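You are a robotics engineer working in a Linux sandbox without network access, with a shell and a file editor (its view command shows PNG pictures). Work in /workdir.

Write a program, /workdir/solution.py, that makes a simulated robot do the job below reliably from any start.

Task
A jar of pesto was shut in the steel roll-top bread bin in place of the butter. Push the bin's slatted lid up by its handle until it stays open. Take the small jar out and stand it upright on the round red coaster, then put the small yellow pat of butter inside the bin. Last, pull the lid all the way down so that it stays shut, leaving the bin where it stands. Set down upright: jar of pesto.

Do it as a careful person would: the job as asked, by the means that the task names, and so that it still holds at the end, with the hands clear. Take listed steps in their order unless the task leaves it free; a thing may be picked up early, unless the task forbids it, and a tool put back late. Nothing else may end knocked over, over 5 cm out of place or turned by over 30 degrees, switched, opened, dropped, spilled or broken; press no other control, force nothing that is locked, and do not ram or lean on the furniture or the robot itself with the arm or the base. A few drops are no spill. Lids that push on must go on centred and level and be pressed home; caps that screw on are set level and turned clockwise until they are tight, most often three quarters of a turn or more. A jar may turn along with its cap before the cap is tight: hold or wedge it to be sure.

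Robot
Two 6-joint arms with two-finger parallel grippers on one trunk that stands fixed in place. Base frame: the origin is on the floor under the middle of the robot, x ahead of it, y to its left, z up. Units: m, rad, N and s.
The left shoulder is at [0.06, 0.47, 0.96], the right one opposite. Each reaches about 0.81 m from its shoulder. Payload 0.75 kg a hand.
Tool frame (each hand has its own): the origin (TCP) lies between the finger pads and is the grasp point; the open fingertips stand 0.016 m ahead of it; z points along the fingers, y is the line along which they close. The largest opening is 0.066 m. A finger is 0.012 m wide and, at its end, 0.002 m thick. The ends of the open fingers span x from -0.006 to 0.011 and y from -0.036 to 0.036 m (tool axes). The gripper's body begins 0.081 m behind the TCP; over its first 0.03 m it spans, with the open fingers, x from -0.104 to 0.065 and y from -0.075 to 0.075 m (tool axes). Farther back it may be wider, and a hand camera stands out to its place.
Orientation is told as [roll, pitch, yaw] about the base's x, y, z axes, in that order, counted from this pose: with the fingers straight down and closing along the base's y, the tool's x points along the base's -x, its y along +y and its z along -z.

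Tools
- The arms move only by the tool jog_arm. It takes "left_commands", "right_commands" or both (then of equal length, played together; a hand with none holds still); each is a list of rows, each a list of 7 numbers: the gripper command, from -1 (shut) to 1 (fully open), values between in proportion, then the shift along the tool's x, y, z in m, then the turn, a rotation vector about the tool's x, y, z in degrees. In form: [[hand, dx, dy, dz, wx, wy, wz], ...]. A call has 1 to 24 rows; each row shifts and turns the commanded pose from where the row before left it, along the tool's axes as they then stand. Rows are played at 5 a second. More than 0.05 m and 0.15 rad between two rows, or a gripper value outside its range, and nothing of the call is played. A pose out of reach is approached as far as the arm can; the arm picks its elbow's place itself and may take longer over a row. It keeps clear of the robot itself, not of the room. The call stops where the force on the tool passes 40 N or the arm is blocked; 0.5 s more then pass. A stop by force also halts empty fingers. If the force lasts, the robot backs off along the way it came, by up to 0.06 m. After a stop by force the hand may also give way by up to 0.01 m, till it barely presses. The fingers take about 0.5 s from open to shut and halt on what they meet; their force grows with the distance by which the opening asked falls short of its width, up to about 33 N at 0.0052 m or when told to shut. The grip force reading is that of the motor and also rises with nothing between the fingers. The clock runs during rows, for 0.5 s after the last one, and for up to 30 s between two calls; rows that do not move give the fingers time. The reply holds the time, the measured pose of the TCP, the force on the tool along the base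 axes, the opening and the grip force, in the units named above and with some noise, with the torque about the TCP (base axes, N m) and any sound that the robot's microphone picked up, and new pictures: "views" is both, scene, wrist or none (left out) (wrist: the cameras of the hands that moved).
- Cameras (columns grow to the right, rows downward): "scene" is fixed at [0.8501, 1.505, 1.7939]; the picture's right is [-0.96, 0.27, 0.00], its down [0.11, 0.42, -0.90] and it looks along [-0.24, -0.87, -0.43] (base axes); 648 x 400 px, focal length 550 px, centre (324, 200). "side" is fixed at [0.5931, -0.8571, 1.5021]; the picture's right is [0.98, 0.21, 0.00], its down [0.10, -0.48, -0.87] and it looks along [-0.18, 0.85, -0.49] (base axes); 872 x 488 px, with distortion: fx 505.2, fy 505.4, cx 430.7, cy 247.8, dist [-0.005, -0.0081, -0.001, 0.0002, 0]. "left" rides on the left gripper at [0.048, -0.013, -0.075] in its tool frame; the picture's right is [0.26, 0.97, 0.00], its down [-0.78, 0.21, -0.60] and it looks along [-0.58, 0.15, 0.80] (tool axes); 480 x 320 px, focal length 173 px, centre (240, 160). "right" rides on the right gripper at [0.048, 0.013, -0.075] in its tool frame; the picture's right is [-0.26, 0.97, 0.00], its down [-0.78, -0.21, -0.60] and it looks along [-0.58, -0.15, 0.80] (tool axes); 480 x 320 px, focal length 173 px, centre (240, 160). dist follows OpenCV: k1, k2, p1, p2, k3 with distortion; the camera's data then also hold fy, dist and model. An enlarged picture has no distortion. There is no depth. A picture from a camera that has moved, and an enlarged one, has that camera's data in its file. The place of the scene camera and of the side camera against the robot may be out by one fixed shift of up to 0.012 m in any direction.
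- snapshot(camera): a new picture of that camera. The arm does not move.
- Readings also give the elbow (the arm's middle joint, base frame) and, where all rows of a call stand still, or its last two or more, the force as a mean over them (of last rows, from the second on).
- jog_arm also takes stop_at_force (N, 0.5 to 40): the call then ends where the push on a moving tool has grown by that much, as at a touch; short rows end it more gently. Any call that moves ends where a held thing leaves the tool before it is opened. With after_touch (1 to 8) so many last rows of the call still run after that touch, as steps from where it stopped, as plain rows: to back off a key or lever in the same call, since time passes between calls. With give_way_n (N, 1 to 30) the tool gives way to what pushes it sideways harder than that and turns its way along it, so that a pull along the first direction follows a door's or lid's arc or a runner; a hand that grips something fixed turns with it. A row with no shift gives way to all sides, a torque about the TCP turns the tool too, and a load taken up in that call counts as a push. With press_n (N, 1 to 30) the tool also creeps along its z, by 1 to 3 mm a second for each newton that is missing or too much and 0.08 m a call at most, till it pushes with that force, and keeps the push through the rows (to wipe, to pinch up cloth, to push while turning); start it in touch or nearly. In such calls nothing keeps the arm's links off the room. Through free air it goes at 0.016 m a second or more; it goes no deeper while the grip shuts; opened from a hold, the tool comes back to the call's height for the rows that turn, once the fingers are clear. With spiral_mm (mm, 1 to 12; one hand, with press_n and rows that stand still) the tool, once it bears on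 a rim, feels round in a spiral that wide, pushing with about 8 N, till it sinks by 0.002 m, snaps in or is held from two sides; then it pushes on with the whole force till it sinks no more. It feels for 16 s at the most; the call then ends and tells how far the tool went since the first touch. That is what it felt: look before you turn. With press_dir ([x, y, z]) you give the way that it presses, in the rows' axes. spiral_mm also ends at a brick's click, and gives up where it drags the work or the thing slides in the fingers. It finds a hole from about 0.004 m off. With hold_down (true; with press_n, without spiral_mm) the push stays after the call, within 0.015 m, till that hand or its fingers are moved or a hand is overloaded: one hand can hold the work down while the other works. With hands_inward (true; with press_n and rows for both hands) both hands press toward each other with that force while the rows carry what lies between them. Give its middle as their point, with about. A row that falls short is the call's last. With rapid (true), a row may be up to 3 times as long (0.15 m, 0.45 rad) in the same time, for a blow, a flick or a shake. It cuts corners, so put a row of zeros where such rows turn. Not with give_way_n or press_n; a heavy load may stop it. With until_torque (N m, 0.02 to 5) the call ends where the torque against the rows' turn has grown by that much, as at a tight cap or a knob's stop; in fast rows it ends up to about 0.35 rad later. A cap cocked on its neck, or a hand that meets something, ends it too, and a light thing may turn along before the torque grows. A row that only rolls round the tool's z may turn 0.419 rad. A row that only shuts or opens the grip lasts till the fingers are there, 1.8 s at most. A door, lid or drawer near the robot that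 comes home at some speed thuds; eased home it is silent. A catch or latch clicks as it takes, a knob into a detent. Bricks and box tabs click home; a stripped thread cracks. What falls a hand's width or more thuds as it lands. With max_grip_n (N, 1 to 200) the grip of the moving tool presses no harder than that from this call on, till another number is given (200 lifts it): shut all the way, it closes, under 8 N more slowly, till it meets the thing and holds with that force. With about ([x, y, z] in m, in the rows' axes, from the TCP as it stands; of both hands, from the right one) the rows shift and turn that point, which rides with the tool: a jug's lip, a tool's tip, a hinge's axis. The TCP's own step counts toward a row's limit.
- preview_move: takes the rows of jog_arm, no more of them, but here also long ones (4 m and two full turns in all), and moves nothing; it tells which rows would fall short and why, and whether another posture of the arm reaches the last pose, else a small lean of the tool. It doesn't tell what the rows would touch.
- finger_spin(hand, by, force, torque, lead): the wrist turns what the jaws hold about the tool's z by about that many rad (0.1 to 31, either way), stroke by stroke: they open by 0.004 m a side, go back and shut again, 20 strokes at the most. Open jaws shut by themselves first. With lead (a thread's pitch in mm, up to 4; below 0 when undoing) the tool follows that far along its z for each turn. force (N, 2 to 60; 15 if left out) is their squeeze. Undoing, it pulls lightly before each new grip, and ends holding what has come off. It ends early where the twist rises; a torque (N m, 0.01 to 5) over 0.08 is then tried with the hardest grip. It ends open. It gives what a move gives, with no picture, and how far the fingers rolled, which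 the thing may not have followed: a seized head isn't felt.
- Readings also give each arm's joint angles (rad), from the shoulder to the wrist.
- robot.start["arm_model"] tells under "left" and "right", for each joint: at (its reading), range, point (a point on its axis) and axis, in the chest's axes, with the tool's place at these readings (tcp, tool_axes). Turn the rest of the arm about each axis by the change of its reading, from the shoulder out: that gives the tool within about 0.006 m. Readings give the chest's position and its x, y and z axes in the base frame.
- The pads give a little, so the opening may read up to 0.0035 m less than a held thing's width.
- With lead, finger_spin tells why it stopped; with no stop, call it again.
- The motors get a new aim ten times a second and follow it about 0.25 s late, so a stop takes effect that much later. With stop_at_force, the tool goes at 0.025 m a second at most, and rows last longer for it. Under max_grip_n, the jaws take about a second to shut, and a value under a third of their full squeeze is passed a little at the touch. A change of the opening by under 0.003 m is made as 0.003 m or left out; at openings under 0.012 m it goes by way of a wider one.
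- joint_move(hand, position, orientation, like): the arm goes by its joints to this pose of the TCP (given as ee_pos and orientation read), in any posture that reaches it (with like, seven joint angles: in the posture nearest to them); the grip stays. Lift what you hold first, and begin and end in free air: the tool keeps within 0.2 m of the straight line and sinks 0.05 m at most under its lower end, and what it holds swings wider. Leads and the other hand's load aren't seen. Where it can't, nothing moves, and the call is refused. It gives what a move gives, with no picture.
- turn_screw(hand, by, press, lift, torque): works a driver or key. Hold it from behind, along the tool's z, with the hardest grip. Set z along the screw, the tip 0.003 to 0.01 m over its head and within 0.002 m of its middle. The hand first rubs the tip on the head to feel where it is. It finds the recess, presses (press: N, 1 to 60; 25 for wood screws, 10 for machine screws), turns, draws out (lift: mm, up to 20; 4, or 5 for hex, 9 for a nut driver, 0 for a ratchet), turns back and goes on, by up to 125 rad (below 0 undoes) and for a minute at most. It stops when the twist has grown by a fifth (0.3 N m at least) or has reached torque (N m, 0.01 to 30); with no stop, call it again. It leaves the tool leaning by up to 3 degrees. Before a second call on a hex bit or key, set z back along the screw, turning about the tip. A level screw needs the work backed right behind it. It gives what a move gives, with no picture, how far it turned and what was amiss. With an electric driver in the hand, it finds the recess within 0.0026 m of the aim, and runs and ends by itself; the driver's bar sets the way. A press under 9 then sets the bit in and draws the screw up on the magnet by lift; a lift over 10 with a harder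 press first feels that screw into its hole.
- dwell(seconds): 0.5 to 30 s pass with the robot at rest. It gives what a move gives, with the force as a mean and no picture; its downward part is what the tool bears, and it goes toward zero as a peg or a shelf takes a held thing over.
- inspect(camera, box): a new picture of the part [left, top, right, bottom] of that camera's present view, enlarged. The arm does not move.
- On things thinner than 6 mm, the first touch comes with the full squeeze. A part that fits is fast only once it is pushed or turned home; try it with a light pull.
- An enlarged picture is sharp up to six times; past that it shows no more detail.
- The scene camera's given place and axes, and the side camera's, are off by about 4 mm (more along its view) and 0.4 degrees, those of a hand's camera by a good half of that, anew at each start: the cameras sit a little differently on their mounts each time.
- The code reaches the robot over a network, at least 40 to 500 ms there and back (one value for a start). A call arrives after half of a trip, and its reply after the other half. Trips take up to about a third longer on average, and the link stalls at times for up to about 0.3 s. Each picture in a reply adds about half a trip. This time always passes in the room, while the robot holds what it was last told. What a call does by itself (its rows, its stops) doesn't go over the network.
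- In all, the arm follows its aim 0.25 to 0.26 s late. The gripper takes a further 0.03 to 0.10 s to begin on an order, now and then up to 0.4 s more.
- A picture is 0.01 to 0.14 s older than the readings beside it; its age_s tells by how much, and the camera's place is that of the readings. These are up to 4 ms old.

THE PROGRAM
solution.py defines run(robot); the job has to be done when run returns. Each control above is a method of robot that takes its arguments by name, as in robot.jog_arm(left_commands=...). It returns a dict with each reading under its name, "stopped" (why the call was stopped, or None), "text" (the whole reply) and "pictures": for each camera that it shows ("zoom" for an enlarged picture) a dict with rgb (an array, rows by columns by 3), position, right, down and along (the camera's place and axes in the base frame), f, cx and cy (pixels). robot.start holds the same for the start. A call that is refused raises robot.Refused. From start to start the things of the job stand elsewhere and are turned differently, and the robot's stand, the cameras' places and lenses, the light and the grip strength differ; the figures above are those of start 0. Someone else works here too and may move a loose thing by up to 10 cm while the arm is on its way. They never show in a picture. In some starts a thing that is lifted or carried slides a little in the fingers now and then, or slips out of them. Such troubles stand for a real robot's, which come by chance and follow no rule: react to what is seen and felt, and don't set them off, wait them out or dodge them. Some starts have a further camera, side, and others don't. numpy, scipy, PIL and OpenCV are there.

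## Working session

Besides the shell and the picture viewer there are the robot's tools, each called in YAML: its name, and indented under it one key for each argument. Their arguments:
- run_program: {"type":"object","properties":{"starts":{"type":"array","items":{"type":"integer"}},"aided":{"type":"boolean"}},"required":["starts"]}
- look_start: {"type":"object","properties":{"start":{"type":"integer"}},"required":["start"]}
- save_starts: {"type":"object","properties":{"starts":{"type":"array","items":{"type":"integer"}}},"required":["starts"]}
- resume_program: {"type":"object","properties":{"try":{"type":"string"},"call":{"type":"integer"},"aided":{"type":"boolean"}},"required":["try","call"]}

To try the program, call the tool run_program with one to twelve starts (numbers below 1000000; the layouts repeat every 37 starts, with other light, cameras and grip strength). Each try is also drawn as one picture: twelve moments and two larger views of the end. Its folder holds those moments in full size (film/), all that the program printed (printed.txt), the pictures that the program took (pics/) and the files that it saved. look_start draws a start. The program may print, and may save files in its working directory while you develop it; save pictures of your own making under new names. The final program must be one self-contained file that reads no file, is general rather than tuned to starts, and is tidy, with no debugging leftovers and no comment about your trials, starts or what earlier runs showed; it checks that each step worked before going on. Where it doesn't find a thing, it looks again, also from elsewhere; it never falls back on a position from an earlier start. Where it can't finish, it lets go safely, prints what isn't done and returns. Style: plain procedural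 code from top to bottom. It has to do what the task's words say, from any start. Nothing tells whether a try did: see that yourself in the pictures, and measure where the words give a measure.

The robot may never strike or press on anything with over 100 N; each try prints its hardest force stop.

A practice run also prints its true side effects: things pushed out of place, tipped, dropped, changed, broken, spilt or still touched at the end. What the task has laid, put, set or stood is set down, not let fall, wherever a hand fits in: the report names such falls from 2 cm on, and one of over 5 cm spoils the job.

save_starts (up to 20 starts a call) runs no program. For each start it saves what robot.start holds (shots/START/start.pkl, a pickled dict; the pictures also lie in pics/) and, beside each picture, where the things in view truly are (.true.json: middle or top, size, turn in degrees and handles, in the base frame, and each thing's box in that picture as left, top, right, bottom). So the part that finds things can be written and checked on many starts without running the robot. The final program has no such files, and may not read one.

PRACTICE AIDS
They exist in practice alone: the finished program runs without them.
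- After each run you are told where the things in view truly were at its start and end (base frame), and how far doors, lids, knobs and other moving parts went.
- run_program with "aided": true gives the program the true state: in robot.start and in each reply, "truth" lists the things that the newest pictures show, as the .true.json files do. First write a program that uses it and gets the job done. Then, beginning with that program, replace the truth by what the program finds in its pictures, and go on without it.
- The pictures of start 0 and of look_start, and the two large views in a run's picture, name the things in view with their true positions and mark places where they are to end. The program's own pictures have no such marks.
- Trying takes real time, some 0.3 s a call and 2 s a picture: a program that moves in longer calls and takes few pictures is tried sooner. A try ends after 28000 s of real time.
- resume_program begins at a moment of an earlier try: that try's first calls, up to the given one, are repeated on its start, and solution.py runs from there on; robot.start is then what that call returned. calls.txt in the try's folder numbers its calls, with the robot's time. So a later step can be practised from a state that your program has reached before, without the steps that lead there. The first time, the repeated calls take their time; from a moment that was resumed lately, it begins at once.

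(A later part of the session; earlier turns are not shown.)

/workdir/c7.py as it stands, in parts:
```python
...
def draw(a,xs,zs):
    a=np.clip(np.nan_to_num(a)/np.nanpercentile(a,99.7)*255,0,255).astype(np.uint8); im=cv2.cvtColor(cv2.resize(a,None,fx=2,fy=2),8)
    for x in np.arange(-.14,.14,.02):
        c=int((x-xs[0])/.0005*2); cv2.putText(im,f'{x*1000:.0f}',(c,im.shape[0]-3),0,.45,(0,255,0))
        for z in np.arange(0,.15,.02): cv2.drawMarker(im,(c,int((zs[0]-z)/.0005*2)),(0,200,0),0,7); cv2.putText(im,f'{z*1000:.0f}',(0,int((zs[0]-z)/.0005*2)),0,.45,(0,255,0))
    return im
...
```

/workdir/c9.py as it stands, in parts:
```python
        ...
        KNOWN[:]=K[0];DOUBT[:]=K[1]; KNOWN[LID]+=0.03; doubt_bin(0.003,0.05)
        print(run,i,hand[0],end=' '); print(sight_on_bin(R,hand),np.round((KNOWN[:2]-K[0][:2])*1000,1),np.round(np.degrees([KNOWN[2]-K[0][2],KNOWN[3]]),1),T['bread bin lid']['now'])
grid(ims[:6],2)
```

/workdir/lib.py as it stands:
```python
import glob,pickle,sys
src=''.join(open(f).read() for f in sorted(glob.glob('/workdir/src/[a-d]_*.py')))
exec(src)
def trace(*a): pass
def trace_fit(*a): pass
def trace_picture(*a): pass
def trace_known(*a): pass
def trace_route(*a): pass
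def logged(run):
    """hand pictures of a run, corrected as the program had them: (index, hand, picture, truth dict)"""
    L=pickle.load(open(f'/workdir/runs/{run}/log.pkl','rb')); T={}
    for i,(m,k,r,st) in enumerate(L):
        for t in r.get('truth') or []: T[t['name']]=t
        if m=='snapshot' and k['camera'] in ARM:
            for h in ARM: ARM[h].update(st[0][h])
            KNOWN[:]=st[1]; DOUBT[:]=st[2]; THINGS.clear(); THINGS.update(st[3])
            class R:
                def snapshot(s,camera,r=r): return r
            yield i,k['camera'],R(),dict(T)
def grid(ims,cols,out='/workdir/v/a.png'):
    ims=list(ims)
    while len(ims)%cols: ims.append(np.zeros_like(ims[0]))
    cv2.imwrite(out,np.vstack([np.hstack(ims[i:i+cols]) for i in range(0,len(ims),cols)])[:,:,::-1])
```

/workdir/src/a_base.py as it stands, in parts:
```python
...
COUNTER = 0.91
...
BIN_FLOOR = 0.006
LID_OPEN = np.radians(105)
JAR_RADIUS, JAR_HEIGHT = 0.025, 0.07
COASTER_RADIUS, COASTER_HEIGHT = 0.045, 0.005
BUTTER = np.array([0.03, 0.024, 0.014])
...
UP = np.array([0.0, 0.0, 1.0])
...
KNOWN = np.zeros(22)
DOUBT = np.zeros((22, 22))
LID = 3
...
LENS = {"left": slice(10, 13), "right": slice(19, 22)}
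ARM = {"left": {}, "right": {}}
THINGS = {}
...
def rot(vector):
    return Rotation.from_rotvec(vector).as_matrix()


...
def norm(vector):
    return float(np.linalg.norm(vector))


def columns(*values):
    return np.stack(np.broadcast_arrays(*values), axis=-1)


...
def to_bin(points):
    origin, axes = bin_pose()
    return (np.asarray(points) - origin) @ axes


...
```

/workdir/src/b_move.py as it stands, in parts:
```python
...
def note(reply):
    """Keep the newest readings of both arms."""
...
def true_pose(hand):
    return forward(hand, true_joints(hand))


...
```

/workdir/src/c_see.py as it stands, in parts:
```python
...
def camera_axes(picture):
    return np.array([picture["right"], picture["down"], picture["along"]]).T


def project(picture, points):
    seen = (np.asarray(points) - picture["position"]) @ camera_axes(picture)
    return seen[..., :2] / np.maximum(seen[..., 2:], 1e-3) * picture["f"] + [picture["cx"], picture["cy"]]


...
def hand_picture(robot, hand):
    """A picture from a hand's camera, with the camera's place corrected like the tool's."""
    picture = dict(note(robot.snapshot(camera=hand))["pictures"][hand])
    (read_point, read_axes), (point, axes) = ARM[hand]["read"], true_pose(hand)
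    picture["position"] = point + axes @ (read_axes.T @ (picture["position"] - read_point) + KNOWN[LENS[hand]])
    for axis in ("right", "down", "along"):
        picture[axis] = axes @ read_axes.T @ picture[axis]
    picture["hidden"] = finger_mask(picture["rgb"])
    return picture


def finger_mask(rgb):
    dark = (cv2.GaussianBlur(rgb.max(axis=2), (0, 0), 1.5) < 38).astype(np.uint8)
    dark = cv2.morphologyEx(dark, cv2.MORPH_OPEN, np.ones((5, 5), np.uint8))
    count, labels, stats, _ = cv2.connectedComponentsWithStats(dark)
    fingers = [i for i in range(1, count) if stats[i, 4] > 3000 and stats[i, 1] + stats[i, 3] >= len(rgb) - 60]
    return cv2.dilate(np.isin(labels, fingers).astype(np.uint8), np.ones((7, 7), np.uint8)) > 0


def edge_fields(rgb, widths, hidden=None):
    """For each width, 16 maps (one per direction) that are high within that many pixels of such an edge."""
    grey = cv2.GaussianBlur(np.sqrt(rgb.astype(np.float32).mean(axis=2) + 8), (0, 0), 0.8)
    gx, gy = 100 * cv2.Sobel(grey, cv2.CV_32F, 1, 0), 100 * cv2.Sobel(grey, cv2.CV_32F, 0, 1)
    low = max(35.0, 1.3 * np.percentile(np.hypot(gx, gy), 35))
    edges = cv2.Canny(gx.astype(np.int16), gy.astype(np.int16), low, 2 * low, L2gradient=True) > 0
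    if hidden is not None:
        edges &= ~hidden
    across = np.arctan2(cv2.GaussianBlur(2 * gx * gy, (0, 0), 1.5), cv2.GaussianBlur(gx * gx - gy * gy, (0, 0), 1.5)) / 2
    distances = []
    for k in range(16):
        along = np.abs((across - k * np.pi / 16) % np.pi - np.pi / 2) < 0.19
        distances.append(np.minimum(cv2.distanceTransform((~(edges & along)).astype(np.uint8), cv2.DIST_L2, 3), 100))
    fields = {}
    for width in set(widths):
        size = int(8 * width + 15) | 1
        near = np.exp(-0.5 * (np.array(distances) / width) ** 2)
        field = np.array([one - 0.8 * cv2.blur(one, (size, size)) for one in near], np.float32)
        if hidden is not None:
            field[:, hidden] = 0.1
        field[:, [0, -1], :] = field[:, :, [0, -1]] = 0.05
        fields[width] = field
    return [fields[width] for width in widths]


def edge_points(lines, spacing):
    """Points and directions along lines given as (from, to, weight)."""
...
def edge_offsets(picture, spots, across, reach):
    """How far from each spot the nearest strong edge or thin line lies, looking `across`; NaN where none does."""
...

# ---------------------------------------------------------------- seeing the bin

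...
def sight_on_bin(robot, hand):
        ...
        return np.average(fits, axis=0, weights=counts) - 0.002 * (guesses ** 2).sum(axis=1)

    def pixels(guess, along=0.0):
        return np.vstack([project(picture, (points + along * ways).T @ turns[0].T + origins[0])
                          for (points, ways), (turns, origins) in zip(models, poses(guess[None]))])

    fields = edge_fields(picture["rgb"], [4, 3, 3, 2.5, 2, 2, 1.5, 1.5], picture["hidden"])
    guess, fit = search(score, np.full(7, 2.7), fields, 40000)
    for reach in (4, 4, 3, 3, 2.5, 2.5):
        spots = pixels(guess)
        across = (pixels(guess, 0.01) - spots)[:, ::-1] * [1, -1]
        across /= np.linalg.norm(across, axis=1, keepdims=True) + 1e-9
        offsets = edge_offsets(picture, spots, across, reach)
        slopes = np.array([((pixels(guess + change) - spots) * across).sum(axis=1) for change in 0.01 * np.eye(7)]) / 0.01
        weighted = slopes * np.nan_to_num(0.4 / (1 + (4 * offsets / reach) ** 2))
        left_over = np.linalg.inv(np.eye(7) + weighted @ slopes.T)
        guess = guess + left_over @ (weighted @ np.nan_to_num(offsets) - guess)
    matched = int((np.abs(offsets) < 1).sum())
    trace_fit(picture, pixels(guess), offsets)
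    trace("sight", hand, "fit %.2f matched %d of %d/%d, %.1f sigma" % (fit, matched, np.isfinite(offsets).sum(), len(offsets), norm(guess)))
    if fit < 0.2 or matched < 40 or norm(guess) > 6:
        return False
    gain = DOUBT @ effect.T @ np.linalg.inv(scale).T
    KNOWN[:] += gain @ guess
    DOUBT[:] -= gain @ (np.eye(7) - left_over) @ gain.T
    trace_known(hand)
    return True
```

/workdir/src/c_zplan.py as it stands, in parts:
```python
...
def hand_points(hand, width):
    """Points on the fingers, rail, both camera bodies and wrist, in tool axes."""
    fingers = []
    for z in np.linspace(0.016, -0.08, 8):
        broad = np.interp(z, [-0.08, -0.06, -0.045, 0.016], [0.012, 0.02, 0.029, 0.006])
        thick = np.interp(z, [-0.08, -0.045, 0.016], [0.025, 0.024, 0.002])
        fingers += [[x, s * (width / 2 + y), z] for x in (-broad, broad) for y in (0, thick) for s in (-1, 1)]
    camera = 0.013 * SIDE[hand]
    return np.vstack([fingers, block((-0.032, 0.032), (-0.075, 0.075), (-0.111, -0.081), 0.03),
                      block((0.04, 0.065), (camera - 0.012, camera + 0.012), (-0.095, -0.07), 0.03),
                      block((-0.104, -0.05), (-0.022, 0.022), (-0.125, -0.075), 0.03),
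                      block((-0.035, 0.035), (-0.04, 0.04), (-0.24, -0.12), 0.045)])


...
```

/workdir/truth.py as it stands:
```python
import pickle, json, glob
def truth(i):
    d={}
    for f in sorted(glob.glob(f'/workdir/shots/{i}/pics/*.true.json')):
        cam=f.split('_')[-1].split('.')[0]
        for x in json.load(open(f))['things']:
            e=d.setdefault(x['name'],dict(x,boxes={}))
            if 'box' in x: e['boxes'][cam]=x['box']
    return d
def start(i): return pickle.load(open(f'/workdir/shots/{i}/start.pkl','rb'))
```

View /workdir/v/a.png

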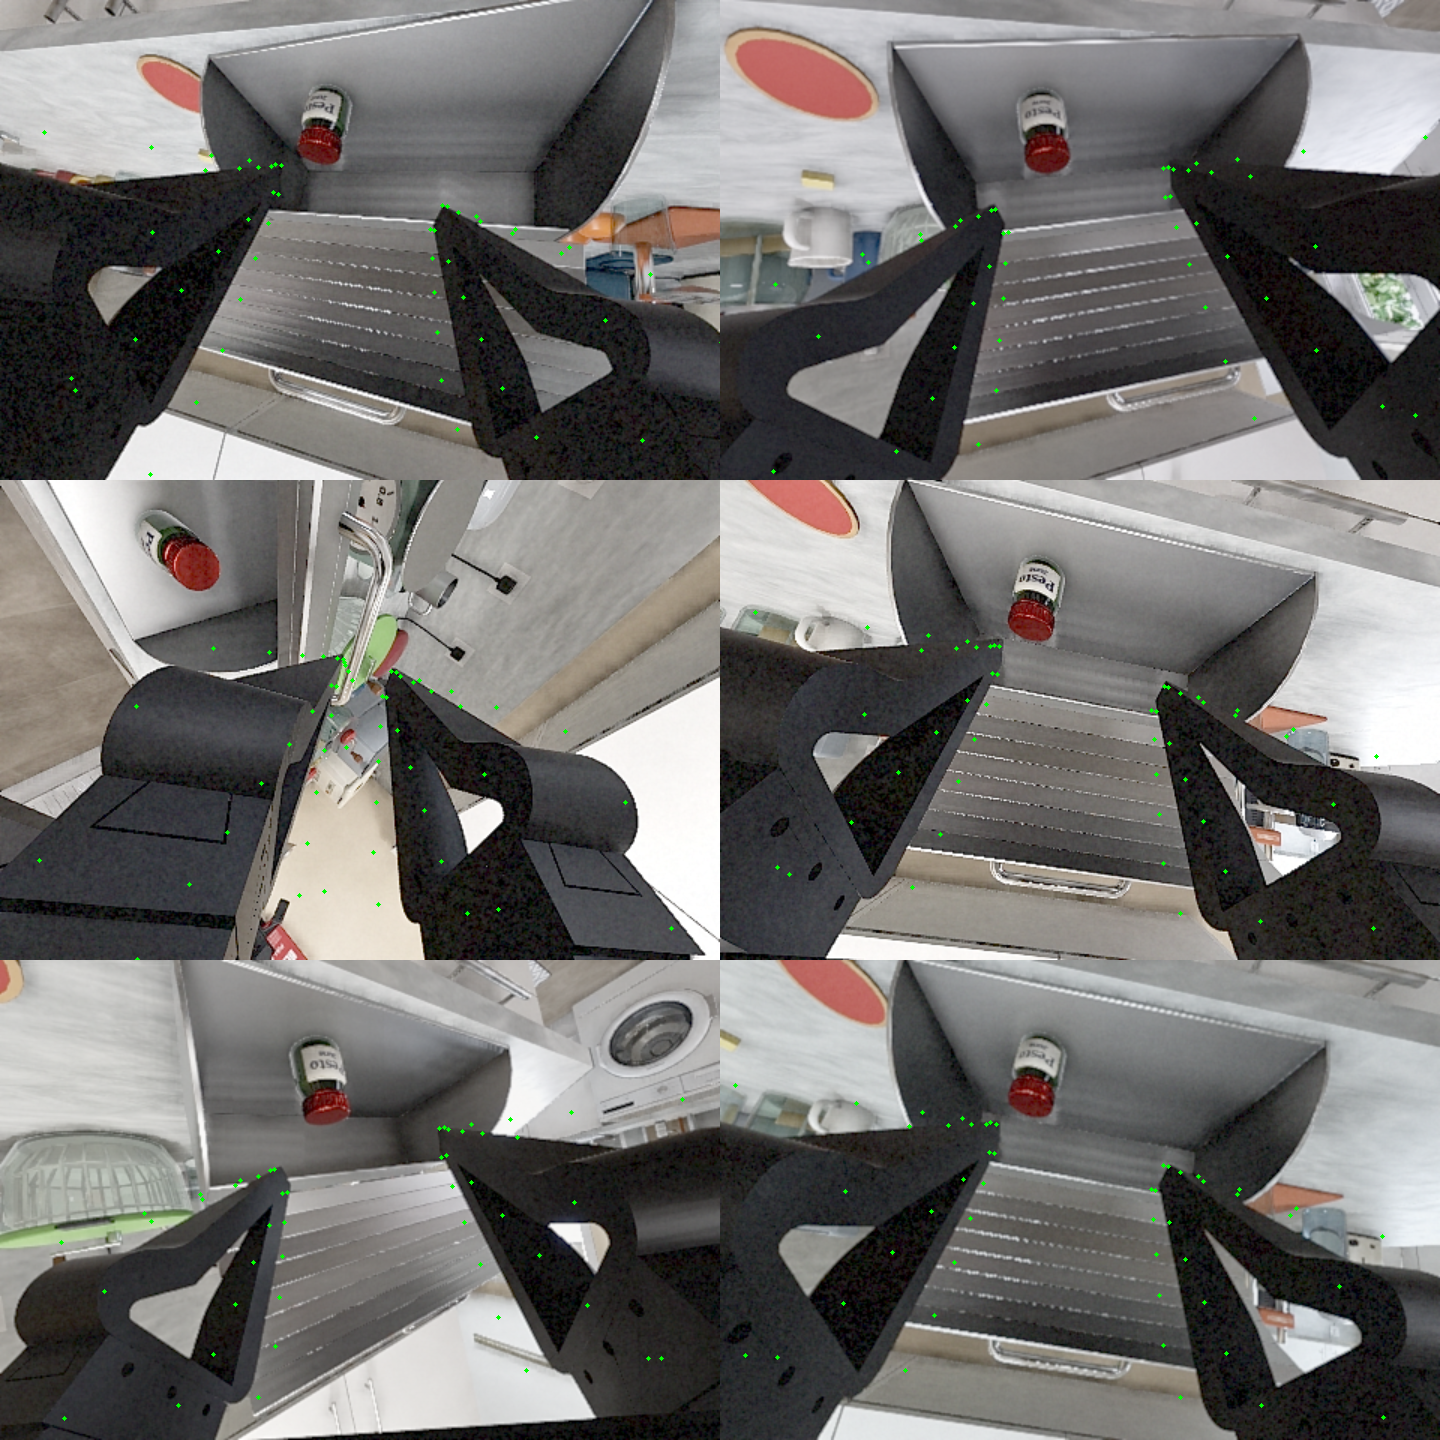

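```bash
cd /workdir; cat > c10.py <<'E'
from lib import *
from truth import start
# back-project onto the plane of each finger's inner face and average over starts
zs=np.arange(0.03,-0.07,-0.0002); xs=np.arange(-0.04,0.04,0.0002)
ims=[]
for hand in ('left','right'):
    acc={-1:[],1:[]};mounts=[]
    for i in range(40):
        S=start(i); note(S); pt,A=ARM[hand]['read']; p=S['pictures'][hand]
        mounts.append(np.r_[A.T@(p['position']-pt),p['f'],p['cx'],p['cy']])
        dark=(cv2.GaussianBlur(p['rgb'].max(2),(0,0),.6)<42).astype(np.float32)
        for s in(-1,1):
            Z,X=np.meshgrid(zs,xs,indexing='ij'); u=project(p,np.stack([X,0*X+s*.033,Z],-1)@A.T+pt)-.5
            acc[s].append(map_coordinates(dark,[u[...,1],u[...,0]],order=1,cval=.5))
    print(np.round(np.mean(mounts,0),4),np.round(np.std(mounts,0),4))
    for s in(-1,1):
        a=np.mean(acc[s],0); im=cv2.cvtColor((255-a*255).astype(np.uint8),8); im[np.abs(a-.5)<.04]=(255,0,0)
        for z in np.arange(-.06,.03,.01):
            for x in np.arange(-.03,.04,.01): cv2.drawMarker(im,(int((x+.04)/.0002),int((.03-z)/.0002)),(0,200,0),0,7); cv2.putText(im,f'{x*1000:.0f}',(int((x+.04)/.0002),495),0,.4,(0,160,255))
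            cv2.putText(im,f'{z*1000:.0f}',(0,int((.03-z)/.0002)),0,.4,(0,160,255))
        ims.append(im)
grid(ims,4)
E
python3 c10.py
```

```text
[ 4.770e-02 -1.260e-02 -7.540e-02  1.726e+02  2.400e+02  1.600e+02] [0.0008 0.0009 0.0002 0.     0.     0.    ]
[ 4.760e-02  1.260e-02 -7.500e-02  1.726e+02  2.400e+02  1.600e+02] [0.0004 0.0004 0.0002 0.     0.     0.    ]
```

View /workdir/v/a.png

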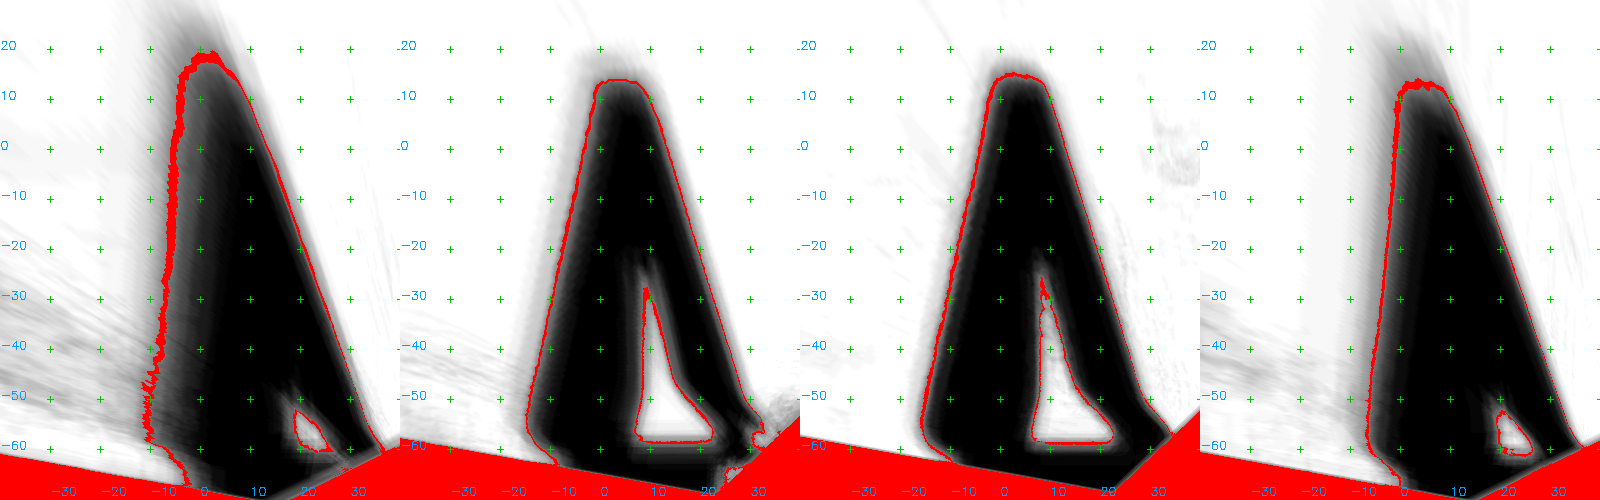

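```bash
cd /workdir; cat > c11.py <<'E'
from lib import *
from truth import start
E0=np.array([[[-.002,s*.033,.008],[-.012,s*.033,-.04]] for s in(-1,1)]+[[[.0095,s*.033,.008],[.025,s*.033,-.035]] for s in(-1,1)]+[[[0,s*.033,.015],[.006,s*.033,.015]] for s in(-1,1)])
NP=[12,12,12,12,3,3]
def model(E):
    return np.vstack([np.linspace(a,b,n) for (a,b),n in zip(E,NP)]),np.vstack([np.tile((b-a)/norm(b-a),(n,1)) for (a,b),n in zip(E,NP)])
V=[]
for i in range(40):
    S=start(i)
    for hand in ARM:
        note(S); p=dict(S['pictures'][hand],hidden=False); p['rgb']=np.minimum(p['rgb'],70); V.append((p,*ARM[hand]['read']))
def px(v,g,P): return project(v[0],(P-g)@v[2].T+v[1])
N=len(V); x=np.zeros(36+3*N); prior=np.r_[np.full(36,.004),np.full(3*N,.0023)]
for it in range(12):
    H=np.diag(1/prior**2); b=-x/prior**2; E=E0+x[:36].reshape(6,2,3); rs=[]; reach=[16,14,12,10,8,6,5,4,3,3,3,3][it]
    for i,v in enumerate(V):
        g=x[36+3*i:][:3]; P,W=model(E); u=px(v,g,P); n=(px(v,g,P+1e-4*W)-u)[:,::-1]*[1,-1]; n/=np.linalg.norm(n,axis=1)[:,None]
        o=edge_offsets(v[0],u,n,reach)
        J=np.array([((px(v,g,model(E+e.reshape(6,2,3))[0])-u)*n).sum(1) for e in np.eye(36)*1e-6]+[((px(v,g+e,P)-u)*n).sum(1) for e in np.eye(3)*1e-6])/1e-6
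        w=np.nan_to_num(1/(1+(3*o/reach)**2)); idx=np.r_[:36,36+3*i+np.arange(3)]
        H[np.ix_(idx,idx)]+=(J*w)@J.T; b[idx]+=(J*w)@np.nan_to_num(o); rs.append(o)
    x+=np.linalg.solve(H,b)
print(np.round((E0+x[:36].reshape(6,2,3))*1000,1).reshape(6,6)); rs=np.array(rs); print(np.round(np.nanmedian(np.abs(rs),0),1), np.isfinite(rs).mean())
G=x[36:].reshape(-1,2,3)*1000; print(G.mean(0).round(1),G.std(0).round(1)); print(G[[0,7,20,13,29,1]].round(1).reshape(-1,6))
ims=[]
for i in (0,1,14,15,40,41):
    v=V[i]; im=cv2.resize(v[0]['rgb']*3,None,fx=1.3,fy=1.3)
    for u in px(v,x[36+3*i:][:3],model(E)[0]): cv2.circle(im,tuple(np.round(u*1.3-.5).astype(int)),1,(255,0,0),-1)
    ims.append(im)
grid(ims,3)
E
python3 c11.py; grep known runs/010_start{13,29,1}/trace.txt | cut -c1-140
```

```text
[[  2.4 -30.3   6.2 -13.9 -34.5 -39.2]
 [  1.7  31.3   6.6 -14.2  35.5 -39. ]
 [ 11.1 -32.6   8.1  18.6 -49.2 -29.1]
 [ 10.6  34.3   8.8  19.   49.3 -30. ]
 [  1.1 -30.3   7.    6.9 -30.1   8.1]
 [  0.8  31.2   7.7   6.7  30.9   8.8]]
[0.2 0.2 0.2 0.1 0.1 0.1 0.1 0.2 0.2 0.1 0.2 0.2 0.2 0.2 0.1 0.1 0.1 0.1
 0.1 0.1 0.1 0.1 0.2 0.1 0.2 0.2 0.2 0.2 0.1 0.2 0.2 0.2 0.2 0.2 0.3 0.3
 0.2 0.2 0.2 0.2 0.2 0.2 0.2 0.2 0.2 0.2 0.3 0.3 0.6 0.3 0.3 0.6 0.3 0.2] 0.9993055555555556
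[[ 0.   0.7 -0. ]
 [ 0.  -0.7  0.2]] [[2.2 1.7 2.7]
 [1.8 1.3 2.1]]
[[-2.9  0.8 -1.2  0.6 -1.2  1.9]
 [ 0.6  0.2 -0.8 -0.2 -1.7  2.7]
 [-2.3  3.3  5.  -3.1 -0.   2.2]
 [ 2.  -0.4 -2.7 -0.8 -2.5  2.5]
 [-0.6  0.1 -4.3  4.2 -0.1 -5.2]
 [ 0.4 -0.5  0.5  2.7  1.1 -0.9]]
runs/010_start13/trace.txt:[7]    known [0.548  0.0221] [4.2 0. ] [ 0.2 -0.1 -0.1  2.  -0.6 -0.4] [-0.  -0.1  0. ] ([0.55, 0.018], 4.6, -0.0
runs/010_start13/trace.txt:[19]    known [0.5494 0.0213] [3.8 0. ] [ 0.  -0.2 -0.1  0.   1.5  1.1] [-0.2 -0.2 -0.4] ([0.55, 0.018], 4.6, -0.
runs/010_start13/trace.txt:[26]    known [0.5504 0.0187] [3.8 0. ] [-0.3 -0.1  0.3  0.4  0.7  1. ] [-0.6 -1.8 -2. ] ([0.55, 0.018], 4.6, -0.
runs/010_start13/trace.txt:[143]    known [0.5504 0.0189] [ 4.  -0.2] [-0.3 -0.2  0.3  0.4  0.6  1. ] [-0.6 -1.7 -2.1] ([0.551, 0.017], 4.6,
runs/010_start29/trace.txt:[8]    known [0.5609 0.2555] [0.7 0. ] [ 0.6 -0.5 -0.2 -0.7  1.4 -0.3] [-0.2  0.3 -0.6] ([0.558, 0.25], -0.0, -0.
runs/010_start29/trace.txt:[17]    known [0.5544 0.2574] [1. 0.] [-1.  -0.  -0.3  1.8  2.9 -0.1] [-1.1  0.4 -0.6] ([0.558, 0.25], -0.0, -0.0
runs/010_start29/trace.txt:[24]    known [0.5564 0.2543] [0.4 0. ] [-1.9 -0.1 -0.3  2.7  2.3 -1.8] [-0.7 -0.7 -0.9] ([0.558, 0.25], -0.0, -0
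runs/010_start29/trace.txt:[112]    known [0.5595 0.2512] [1.  0.5] [-1.9 -0.1 -0.3  2.6  2.4 -1.8] [-0.6 -0.8 -0.9] ([0.561, 0.25], -0.0, -
runs/010_start1/trace.txt:[8]    known [0.6143 0.1984] [0.9 0. ] [ 0.9  0.2  0.1 -2.5 -0.3 -2.1] [ 0.2  0.4 -0. ] ([0.608, 0.2], -0.0, -0.0)
runs/010_start1/trace.txt:[19]    known [0.6066 0.2032] [1.4 0. ] [-0.5 -0.  -0.3  3.4  0.7 -0.3] [-1.   0.1 -0.3] ([0.608, 0.2], -0.0, -0.0
runs/010_start1/trace.txt:[26]    known [0.6098 0.1991] [0.3 0. ] [-1.5 -0.  -0.4  4.6 -0.1 -2.8] [-0.6 -0.8 -0.6] ([0.608, 0.2], -0.0, -0.0
runs/010_start1/trace.txt:[128]    known [0.6099 0.1966] [0.5 0.3] [-1.5 -0.  -0.3  4.6 -0.2 -2.9] [-0.5 -0.7 -0.7] ([0.608, 0.2], -0.0, 0.4
```

View /workdir/v/a.png

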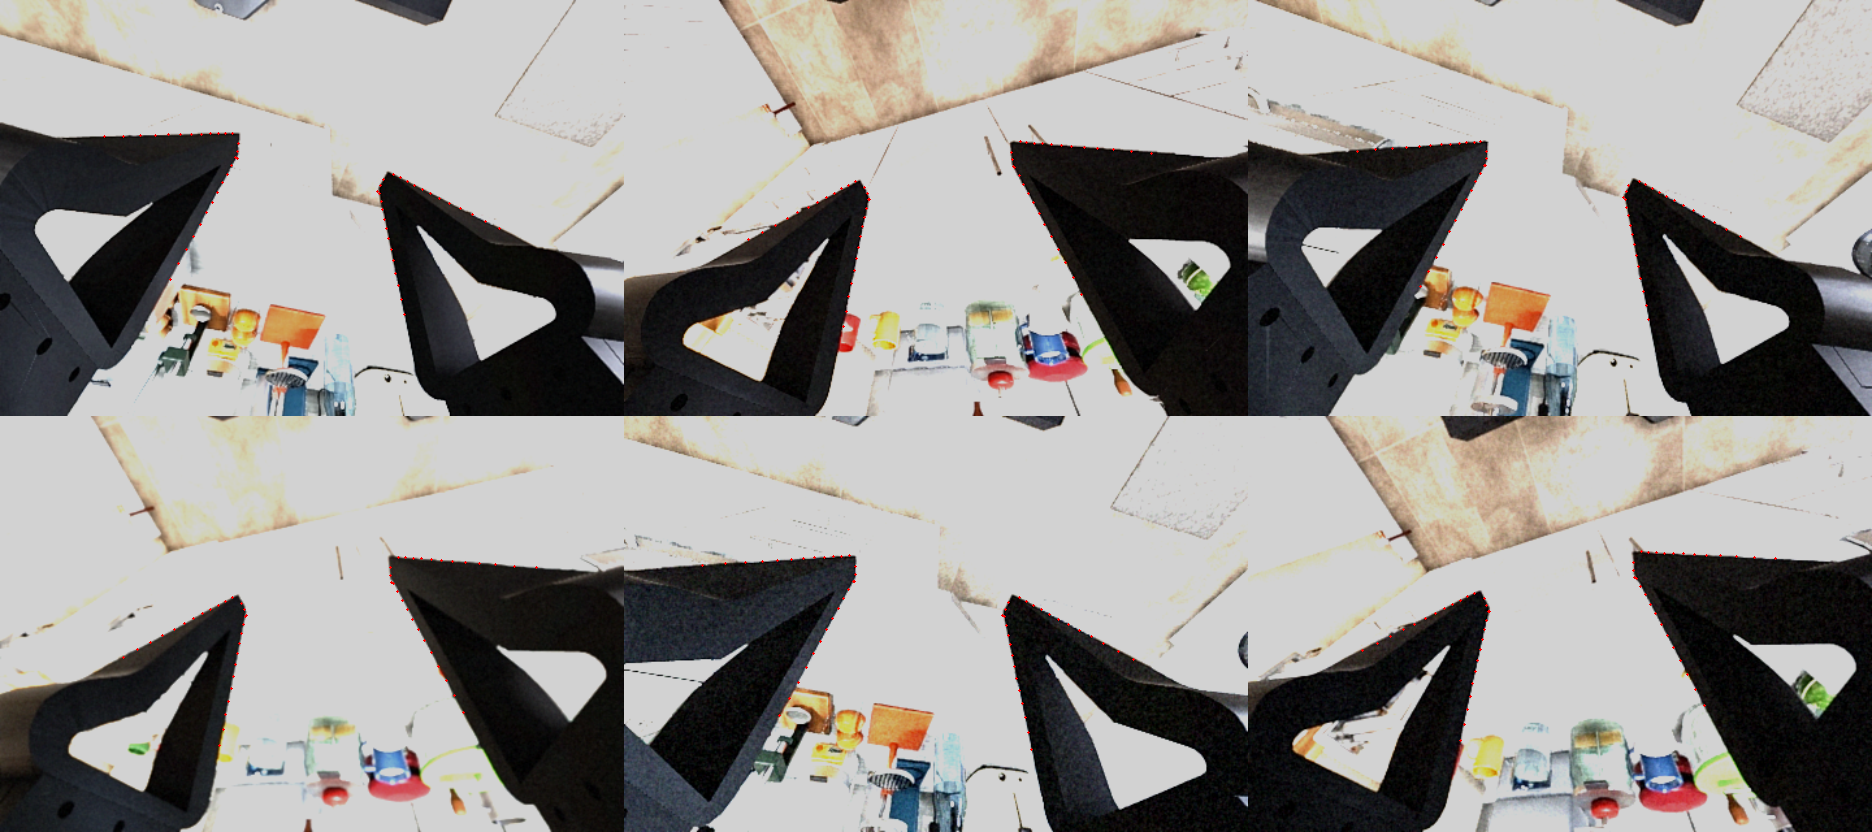

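```bash
cd /workdir; python3 - <<'E'
s=open('c11.py').read()
s=s.replace("np.r_[np.full(36,.004),np.full(3*N,.0023)]","np.r_[np.full(36,.03),np.full(3*N,.0023)]")
s=s.replace("    x+=np.linalg.solve(H,b)","""    def con(c,target,w=1e9):
        global H,b
        c=np.r_[c.ravel(),np.zeros(3*N)]; H+=w*np.outer(c,c); b+=w*c*(target-c[:36]@E.ravel())
    for k in (0,2,4):
        for e in (0,1):
            for a in range(3):
                c=np.zeros((6,2,3)); c[k,e,a]=1; c[k+1,e,a]=1 if a==1 else -1; con(c,0)
            c=np.zeros((6,2,3)); c[k,e,2 if k<4 else 0]=1; con(c,{0:(.012,-.035),2:(.012,-.025),4:(-.002,.004)}[k][e])
    for e in (0,1): c=np.zeros((6,2,3)); c[4,e,2]=1; con(c,.016,1e6)
    x+=np.linalg.solve(H,b)""").replace("range(12):\n    H","range(16):\n    H").replace("3,3,3,3][it]","3,3,3,3,3,3,3,3][it]")
open('c11.py','w').write(s)
E
python3 c11.py
```

```text
[[ -2.1 -33.4  12.  -18.8 -37.7 -35. ]
 [ -2.1  33.4  12.  -18.8  37.8 -35. ]
 [  8.5 -37.4  12.   16.2 -53.2 -25. ]
 [  8.5  37.4  12.   16.2  53.2 -25. ]
 [ -2.  -33.3  13.9   4.  -33.   15.6]
 [ -2.   33.3  13.9   4.   33.   15.6]]
[0.2 0.2 0.2 0.1 0.1 0.1 0.1 0.1 0.1 0.1 0.2 0.2 0.2 0.2 0.1 0.1 0.1 0.1
 0.1 0.1 0.1 0.1 0.2 0.1 0.2 0.1 0.2 0.2 0.2 0.2 0.2 0.2 0.2 0.2 0.3 0.3
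 0.2 0.2 0.2 0.2 0.2 0.2 0.2 0.2 0.3 0.2 0.3 0.3 0.3 0.3 0.4 0.3 0.5 0.3] 0.9993055555555556
[[ 0.  -0.7 -0.1]
 [-0.1 -0.2  0.4]] [[2.4 1.8 2.9]
 [2.  1.4 2.2]]
[[-3.  -0.5 -1.4  0.5 -0.6  2.2]
 [ 0.7 -1.1 -1.  -0.4 -1.2  3.2]
 [-2.4  2.1  5.3 -3.4  0.6  2.6]
 [ 2.2 -1.8 -2.9 -1.  -2.   2.9]
 [-0.6 -1.4 -4.8  4.4  0.5 -5.3]
 [ 0.4 -1.9  0.4  2.7  1.8 -0.7]]
```

```bash
cd /workdir; python3 - <<'E'
s=open('src/c_see.py').read()
a=s.index('def finger_mask'); b=s.index('def edge_fields')
s=s[:a]+'''def finger_lines(opening, side):
    """Three edges of one finger's outline, in tool axes: along its pad, along its back and across its end."""
    lines = np.array([[[-2.1, 0.4, 12], [-18.8, 4.8, -35]], [[8.5, 4.4, 12], [16.2, 20.2, -25]], [[-2, 0.3, 13.9], [4, 0, 15.6]]])
    return (lines / 1000 + [0, opening / 2, 0]) * [1, side, 1]


def finger_mask(picture, hand):
    point, axes = true_pose(hand)
    mask = np.zeros(picture["rgb"].shape[:2], np.uint8)
    for side in (-1, 1):
        ends = project(picture, finger_lines(ARM[hand]["opening"], side) @ axes.T + point)
        corners = np.vstack([*ends, ends[:2, 0] + 8 * (ends[:2, 1] - ends[:2, 0])])
        cv2.fillConvexPoly(mask, cv2.convexHull(corners.astype(np.int32)), 1)
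    return cv2.dilate(mask, np.ones((7, 7), np.uint8)) > 0


'''+s[b:]
s=s.replace('finger_mask(picture["rgb"])','finger_mask(picture, hand)')
a=s.index('# ---------------------------------------------------------------- seeing the bin')
s=s[:a]+'''def settle(picture, pixels, guess, reaches, weight):
    """Refine a guess, given in standard deviations, till the edge points that pixels() gives lie on edges."""
    unit = np.eye(len(guess))
    for reach in reaches:
        spots = pixels(guess, 0.0)
        across = (pixels(guess, 0.01) - spots)[:, ::-1] * [1, -1]
        across /= np.linalg.norm(across, axis=1, keepdims=True) + 1e-9
        offsets = edge_offsets(picture, spots, across, reach)
        slopes = np.array([((pixels(guess + 0.01 * change, 0.0) - spots) * across).sum(axis=1) for change in unit]) / 0.01
        weighted = slopes * np.nan_to_num(weight / (1 + (4 * offsets / reach) ** 2))
        left_over = np.linalg.inv(unit + weighted @ slopes.T)
        guess = guess + left_over @ (weighted @ np.nan_to_num(offsets) - guess)
    trace_fit(picture, pixels(guess, 0.0), offsets)
    return guess, left_over, int((np.abs(offsets) < 1).sum())


def sight_on_fingers(robot, hand):
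    """Find how the hand's camera sits on its mount from where it sees the open fingers."""
    picture = hand_picture(robot, hand)
    picture.update(rgb=np.minimum(picture["rgb"], 70), hidden=False)
    point, axes = true_pose(hand)
    points, ways = edge_points([(*line, 1) for side in (-1, 1) for line in finger_lines(ARM[hand]["opening"], side)], 0.003)

    def pixels(guess, along):
        return project(picture, ((points + along * ways).T - 0.002 * guess) @ axes.T + point)

    guess, _, matched = settle(picture, pixels, np.zeros(3), (20, 16, 12, 9, 6, 4, 3, 3), 1.0)
    trace("fingers", hand, np.round(guess * 2, 1), matched, points.shape[1])
    if matched > 0.6 * points.shape[1]:
        KNOWN[LENS[hand]] += 0.002 * guess
        DOUBT[LENS[hand], LENS[hand]] = np.eye(3) * 0.0007 ** 2


'''+s[a:]
a=s.index('    for reach in (4, 4, 3'); b=s.index('    if fit < 0.2 or')
s=s[:a]+'''    guess, left_over, matched = settle(picture, pixels, guess, (4, 4, 3, 3, 2.5, 2.5), 0.4)
    trace("sight", hand, "fit %.2f matched %d of %d, %.1f sigma" % (fit, matched, sum(counts), norm(guess)))
'''+s[b:]
s=s.replace("def pixels(guess, along=0.0):","def pixels(guess, along):")
open('src/c_see.py','w').write(s)
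s=open('src/c_zplan.py').read()
s=s.replace("thick = np.interp(z, [-0.08, -0.045, 0.016], [0.025, 0.024, 0.002])","thick = np.interp(z, [-0.035, 0.016], [0.025, 0.003])")
open('src/c_zplan.py','w').write(s)
E
cat > c12.py <<'E'
from lib import *
from truth import start,truth
def balanced(p):
    rgb=cv2.GaussianBlur(p['rgb'].astype(np.float32),(0,0),0.6)
    lit=rgb[(rgb.min(2)>70)&(rgb.max(2)<245)]
    g=np.median(lit/lit.mean(1,keepdims=True),0); return rgb/g,g
rows=[]
for i in range(40):
    S=start(i);T=truth(i)
    p=S['pictures']['right']; rgb,g=balanced(p); b=T['butter pat']
    if 'right' in b['boxes']:
        l,t,r,bb=map(int,b['boxes']['right']); c=rgb[max(t-8,0):bb+8,max(l-8,0):r+8].reshape(-1,3); y=np.minimum(c[:,0],c[:,1])-c[:,2]
        k=y>0.6*y.max(); print(i,g.round(2),c[k].mean(0).round(),round(y.max()),round((y/(c.max(1)+20)).max(),2),'bg',np.median(c,0).round())
for run in ('010_start13','010_start29','010_start1'):
    for i,hand,R,T in logged(run):
        if i not in (35,36,45,46,27,26): continue
        p=hand_picture(R,hand); rgb,g=balanced(p); out=[]
        for n,dz in (('jar of pesto',.03),('cork coaster',.003),('butter pat',.005)):
            u=project(p,np.array(T[n]['centre'])+[0,0,dz]).astype(int)
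            if 2<u[0]<477 and 2<u[1]<317 and not p['hidden'][u[1],u[0]]: out+=[n[:3],np.median(rgb[u[1]-2:u[1]+3,u[0]-2:u[0]+3].reshape(-1,3),0).round()]
        print(run,i,hand,g.round(2),*out)
E
python3 c12.py
```

```text
0 [1.05 0.99 0.95] [191. 182. 121.] 74 0.39 bg [161. 168. 162.]
1 [1.07 1.02 0.91] [158. 151. 105.] 58 0.37 bg [137. 144. 144.]
3 [1.1  1.   0.91] [150. 143. 103.] 50 0.33 bg [147. 151. 146.]
5 [1.07 1.   0.93] [188. 179. 120.] 71 0.39 bg [157. 164. 167.]
6 [1.02 1.01 0.97] [203. 193. 130.] 73 0.38 bg [163. 170. 165.]
7 [1.04 1.   0.96] [217. 211. 150.] 72 0.29 bg [187. 194. 196.]
8 [1.03 1.01 0.96] [221. 223. 159.] 74 0.38 bg [185. 197. 179.]
9 [1.05 1.   0.95] [200. 193. 133.] 73 0.35 bg [173. 180. 179.]
13 [1.02 0.99 0.99] [184. 173. 111.] 75 0.37 bg [159. 165. 166.]
14 [1.07 1.01 0.93] [186. 176. 115.] 73 0.43 bg [161. 168. 170.]
17 [1.04 1.   0.97] [199. 193. 135.] 70 0.35 bg [31. 30. 21.]
18 [1.05 1.01 0.95] [199. 190. 135.] 69 0.37 bg [166. 170. 160.]
20 [1.02 1.   0.98] [153. 142.  94.] 59 0.34 bg [138. 139. 133.]
22 [1.05 1.01 0.95] [184. 175. 117.] 68 0.38 bg [140. 143. 125.]
24 [1.04 1.01 0.95] [176. 166. 108.] 68 0.38 bg [152. 156. 157.]
25 [1.04 1.   0.96] [197. 192. 141.] 62 0.33 bg [139. 142. 129.]
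26 [1.02 1.01 0.96] [187. 178. 123.] 67 0.31 bg [154. 159. 163.]
28 [1.07 0.99 0.94] [191. 184. 129.] 66 0.3 bg [162. 168. 171.]
29 [1.06 1.01 0.94] [195. 190. 134.] 68 0.41 bg [155. 161. 148.]
30 [1.07 1.   0.93] [185. 180. 123.] 72 0.42 bg [174. 182. 178.]
33 [1.06 0.99 0.95] [188. 178. 116.] 74 0.35 bg [151. 156. 138.]
37 [1.06 1.02 0.91] [200. 194. 133.] 74 0.45 bg [182. 190. 193.]
38 [1.03 1.   0.97] [176. 168. 111.] 68 0.41 bg [143. 150. 148.]
010_start13 27 left [1. 1. 1.] jar [67. 11.  8.] cor [166.  53.  49.] but [22. 23. 24.]
010_start13 36 right [0.99 0.99 1.02] jar [32.  2.  1.] cor [148.  42.  38.] but [203. 186. 119.]
010_start13 46 right [0.99 0.99 1.02] but [197. 178. 103.]
010_start29 26 left [1.02 1.   0.98] jar [56. 13. 12.]
010_start29 35 right [1.01 1.   0.98] jar [54.  6.  5.]
010_start29 45 right [1.01 1.01 0.98] jar [64. 12. 11.] cor [162.  53.  50.] but [157. 136.  79.]
010_start1 26 left [0.98 1.01 1.01] jar [57.  6.  4.]
010_start1 35 right [1.02 1.02 0.96] jar [38.  5.  3.] cor [160.  48.  43.]
010_start1 45 right [1.03 1.02 0.96] jar [71. 16. 15.] cor [162.  51.  47.] but [216. 197. 120.]
```

```bash
cd /workdir; cat > src/c_things.py <<'E'
# ---------------------------------------------------------------- seeing the jar, the coaster and the butter

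def circle(radius, height, count=32):
    arc = np.arange(count) * 2 * np.pi / count
    return columns(radius * np.cos(arc), radius * np.sin(arc), height)


def coloured_part(name):
    """Points round the part of a thing that has its colour, counted from the middle of its foot."""
    if name == "jar":
        return np.vstack([circle(CAP_RADIUS, JAR_HEIGHT - CAP_HEIGHT), circle(CAP_RADIUS, JAR_HEIGHT)])
    if name == "coaster":
        return circle(COASTER_RED, COASTER_HEIGHT)
    return np.array([[x, y, z] for x in (-0.5, 0.5) for y in (-0.5, 0.5) for z in (0, 1)]) * BUTTER


def ground_at(place, name):
    """The height of what a thing would stand on at this place."""
    x, y, _ = to_bin(np.r_[place[:2], COUNTER])
    if abs(x) < 0.116 and abs(y) < 0.183:
        return COUNTER + BIN_FLOOR
    if name != "coaster" and "coaster" in THINGS and norm((place - THINGS["coaster"]["foot"])[:2]) < COASTER_RADIUS:
        return COUNTER + COASTER_HEIGHT
    return COUNTER


def patches(picture, name):
    """The picture's patches of the thing's colour, as masks. Red ones with a cork rim are the coaster's."""
    rgb = cv2.GaussianBlur(picture["rgb"].astype(np.float32), (0, 0), 0.6)
    lit = rgb[(rgb.min(axis=2) > 60) & (rgb.max(axis=2) < 245)]
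    if len(lit):
        rgb /= np.median(lit / lit.mean(axis=1, keepdims=True), axis=0)
    red, green, blue = rgb.transpose(2, 0, 1)
    cork = (green - blue > 0.1 * red + 3) & (red > 1.15 * green)
    if name == "butter":
        strength = green - blue - 1.5 * np.maximum(np.abs(red - 1.06 * green) - 0.1 * green, 0)
        seeds = strength > 0.17 * green + 8
    else:
        strength = red - green - 1.5 * np.abs(green - blue)
        seeds = strength > 0.35 * red + 8
    count, labels, stats, _ = cv2.connectedComponentsWithStats(cv2.morphologyEx(seeds.astype(np.uint8), cv2.MORPH_CLOSE, np.ones((3, 3))))
    for label in np.argsort(-stats[1:, 4])[:25] + 1:
        seed = (labels == label) & seeds
        if seed.sum() < 25:
            continue
        near = cv2.dilate(seed.astype(np.uint8), np.ones((5, 5))) > 0
        mask = near & (strength > 0.55 * np.percentile(strength[seed], 30))
        if name == "butter" or (cork[near & ~mask].mean() > 0.3) == (name == "coaster"):
            yield mask


def outline_of(picture, mask):
    """Directions in the picture, and how far the patch reaches along each, where nothing cuts it off."""
    rows, cols = np.nonzero(mask)
    ways = circle(1, 0, 36)[:, :2]
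    reach = columns(cols + 0.5, rows + 0.5) @ ways.T
    cut = np.ones(mask.shape, bool)
    cut[2:-2, 2:-2] = False
    cut = (cut | picture["hidden"])[rows, cols]
    whole = ~(cut[:, None] & (reach > reach.max(axis=0) - 0.7)).any(axis=0)
    return ways[whole], reach.max(axis=0)[whole] + 0.3


def fit_outline(picture, outline, points_for, guess, scale):
    """Vary a guess till the points' outline is the patch's. Returns it, and the share of the outline that fits."""
    ways, reach = outline

    def misfit(guess):
        return (project(picture, points_for(guess)) @ ways.T).max(axis=0) - reach

    slack = 0.7 + 0.0008 * picture["f"] / norm(points_for(guess).mean(axis=0) - picture["position"])
    guess = least_squares(misfit, guess, x_scale=scale, loss="soft_l1", f_scale=slack).x
    fitted = least_squares(misfit, guess, x_scale=scale, loss="cauchy", f_scale=slack / 2)
    return fitted.x, np.exp(-0.5 * (fitted.fun / slack) ** 2).sum() / 36 - (fitted.fun < -2.5 * slack).sum() / 18


def spot(picture, name):
    """Where the picture shows the thing standing: its foot, its heading and how sure that is; or None."""
    part, found = coloured_part(name), []
    for mask in patches(picture, name):
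        rows, cols = np.nonzero(mask)
        ray = camera_axes(picture) @ [cols.mean() + 0.5 - picture["cx"], rows.mean() + 0.5 - picture["cy"], picture["f"]]
        place = picture["position"] + ray * (COUNTER + 0.003 + part[:, 2].mean() - picture["position"][2]) / min(ray[2], -1e-3)
        outline = outline_of(picture, mask)
        x, y, _ = to_bin(place)
        if len(outline[0]) < 16 or not (-0.25 < x < 0.22 and -0.75 < y < 0.3):
            continue
        for heading in (0.0, 0.8, 1.6, 2.4) if name == "butter" else (0.0,):
            ground = ground_at(place, name)
            best, sure = fit_outline(picture, outline, lambda g: part @ rot(g[2] * UP * (name == "butter")).T + [g[0], g[1], ground],
                                     np.r_[place[:2], heading], [0.01, 0.01, 0.5])
            foot = np.r_[best[:2], ground_at(best, name)]
            found.append({"foot": foot, "heading": np.degrees(best[2]), "sure": sure, "pixels": int(mask.sum())})
    return sorted(found, key=lambda one: -one["sure"])


E
sed -i 's/^JAR_RADIUS, JAR_HEIGHT = 0.025, 0.07/JAR_RADIUS, JAR_HEIGHT, CAP_RADIUS, CAP_HEIGHT = 0.025, 0.07, 0.022, 0.012/; s/^COASTER_RADIUS, COASTER_HEIGHT = 0.045, 0.005/COASTER_RADIUS, COASTER_HEIGHT, COASTER_RED = 0.045, 0.005, 0.039/' src/a_base.py
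cat > c13.py <<'E'
from lib import *
import lib
NAMES={'jar':'jar of pesto','coaster':'cork coaster','butter':'butter pat'}
caps=[];cs=[]
for run in ('010_start13','010_start29','010_start1'):
    K=None
    for i,hand,R,T in logged(run):
        if KNOWN[LID]<1 or ARM[hand]['opening']<.06: continue
        p=hand_picture(R,hand); L=T['bread bin lid']; out=[]
        for n in NAMES:
            f=spot(p,n)
            if f: 
                b=f[0]; t=T[NAMES[n]]; e=to_bin(b['foot'])[:2]-((np.array(t['centre'])-L['pivot'])@rot(UP*np.arctan2(-L['axis'][0],L['axis'][1])))[:2]
                out+=[n,np.round(e*1000),'%.2f'%b['sure']]+(['%.0f'%((b['heading']-t['yaw']+90)%180-90)] if n=='butter' else [])+['%.2f'%x['sure'] for x in f[1:] if norm(x['foot']-b['foot'])>.02][:1]+['|']
                if n!='butter' and b['sure']>.5:
                    for m in patches(p,n):
                        o=outline_of(p,m)
                        if len(o[0])==36 and m.sum()==b['pixels']:
                            if n=='jar': caps.append(fit_outline(p,o,lambda g:np.vstack([circle(g[2],.07),circle(g[2],.07-g[3])])+[g[0],g[1],.916],np.r_[b['foot'][:2],.022,.012],[.01]*4)[0][2:])
                            else: cs.append(fit_outline(p,o,lambda g:circle(g[2],.005)+[g[0],g[1],.91],np.r_[b['foot'][:2],.04],[.01]*3)[0][2])
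        print(run[9:],i,hand[0],*out)
print(np.median(caps,0),np.std(caps,0),np.median(cs),np.std(cs))
E
python3 c13.py
```

```text
13 25 l jar [ 1. -3.] 0.63 | coaster [ 3. -6.] 0.63 |
13 27 l jar [ 2. -1.] 0.89 | coaster [ 7. -7.] 0.61 |
13 29 l jar [-2. -1.] 0.73 | coaster [ 5. -9.] 0.59 |
13 31 l jar [ 1. -4.] 0.67 | coaster [ 3. -7.] 0.65 |
13 33 l jar [ 4. -3.] 0.37 | coaster [  5. -10.] 0.58 |
13 36 r jar [ 1. -1.] 0.60 | coaster [ 2. -4.] 0.91 | butter [12. -9.] 0.70 -76 |
13 38 r jar [18.  6.] 0.80 | coaster [ 9. -1.] 0.82 | butter [ 31. -14.] 0.84 -8 |
13 40 r jar [-2.  4.] 0.73 | coaster [ 5. -0.] 0.43 | butter [16. -8.] 0.70 -7 |
13 42 r jar [ 1. -1.] 0.89 | coaster [ 0. -4.] 0.98 | butter [ 9. -8.] 0.62 8 |
13 44 r jar [-7. -2.] 0.69 | coaster [ 1. -0.] 0.80 | butter [ 7. -1.] 0.72 80 |
13 46 r jar [ 7. 11.] -0.13 | coaster [2. 1.] 0.47 | butter [10. -0.] 0.62 -88 |
13 48 r butter [11.  3.] 0.57 -86 |
29 24 l jar [ 4. -3.] 0.37 | coaster [ 7. -6.] 0.49 |
29 26 l jar [-0.  1.] 0.53 |
29 28 l jar [ 2. -1.] 0.67 |
29 30 l jar [ 2. -2.] 0.77 | coaster [ 5. -5.] 0.96 | butter [  8. -11.] 0.65 9 |
29 32 l jar [ 6. -3.] 0.57 | coaster [  9. -10.] 0.88 | butter [ 12. -17.] 0.89 12 |
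29 35 r jar [-1.  2.] 0.53 |
29 37 r jar [44. 17.] 0.02 |
29 39 r jar [15. 14.] 0.06 |
29 41 r jar [-7. -2.] 0.59 |
29 43 r jar [-6.  1.] 0.63 |
29 45 r jar [-5. -8.] 0.39 | coaster [-3. -3.] 0.68 |
29 47 r coaster [-4. -4.] 0.48 | butter [-6. -1.] 0.41 89 |
1 24 l jar [ 1. -3.] 0.64 | coaster [ 4. -4.] 0.51 | butter [  9. -18.] 0.41 -20 |
1 26 l jar [-16.   6.] 0.56 |
1 28 l jar [-6. -1.] 0.79 |
1 30 l jar [ 3. -2.] 0.52 | coaster [ 4. -4.] 0.97 |
1 32 l jar [-3. -1.] 0.65 | coaster [ 4. -6.] 0.79 | butter [ 17. -22.] 0.77 -5 |
1 35 r jar [-6.  1.] 0.64 |
1 37 r jar [21. 10.] 0.69 | coaster [ 9. -4.] 0.47 |
1 39 r jar [-7.  4.] 0.61 |
1 41 r jar [-7. -3.] 0.71 | coaster [-4. -2.] 0.43 |
1 43 r jar [-13.  -4.] 0.71 |
1 45 r jar [-6. -9.] 0.40 | coaster [-6. -3.] 0.58 | butter [-3. -4.] 0.65 6 |
1 47 r butter [-2. -1.] 0.61 -6 |
[0.02211707 0.01668939] [0.00118328 0.00244715] 0.03829794625705731 0.003933089806747775
```

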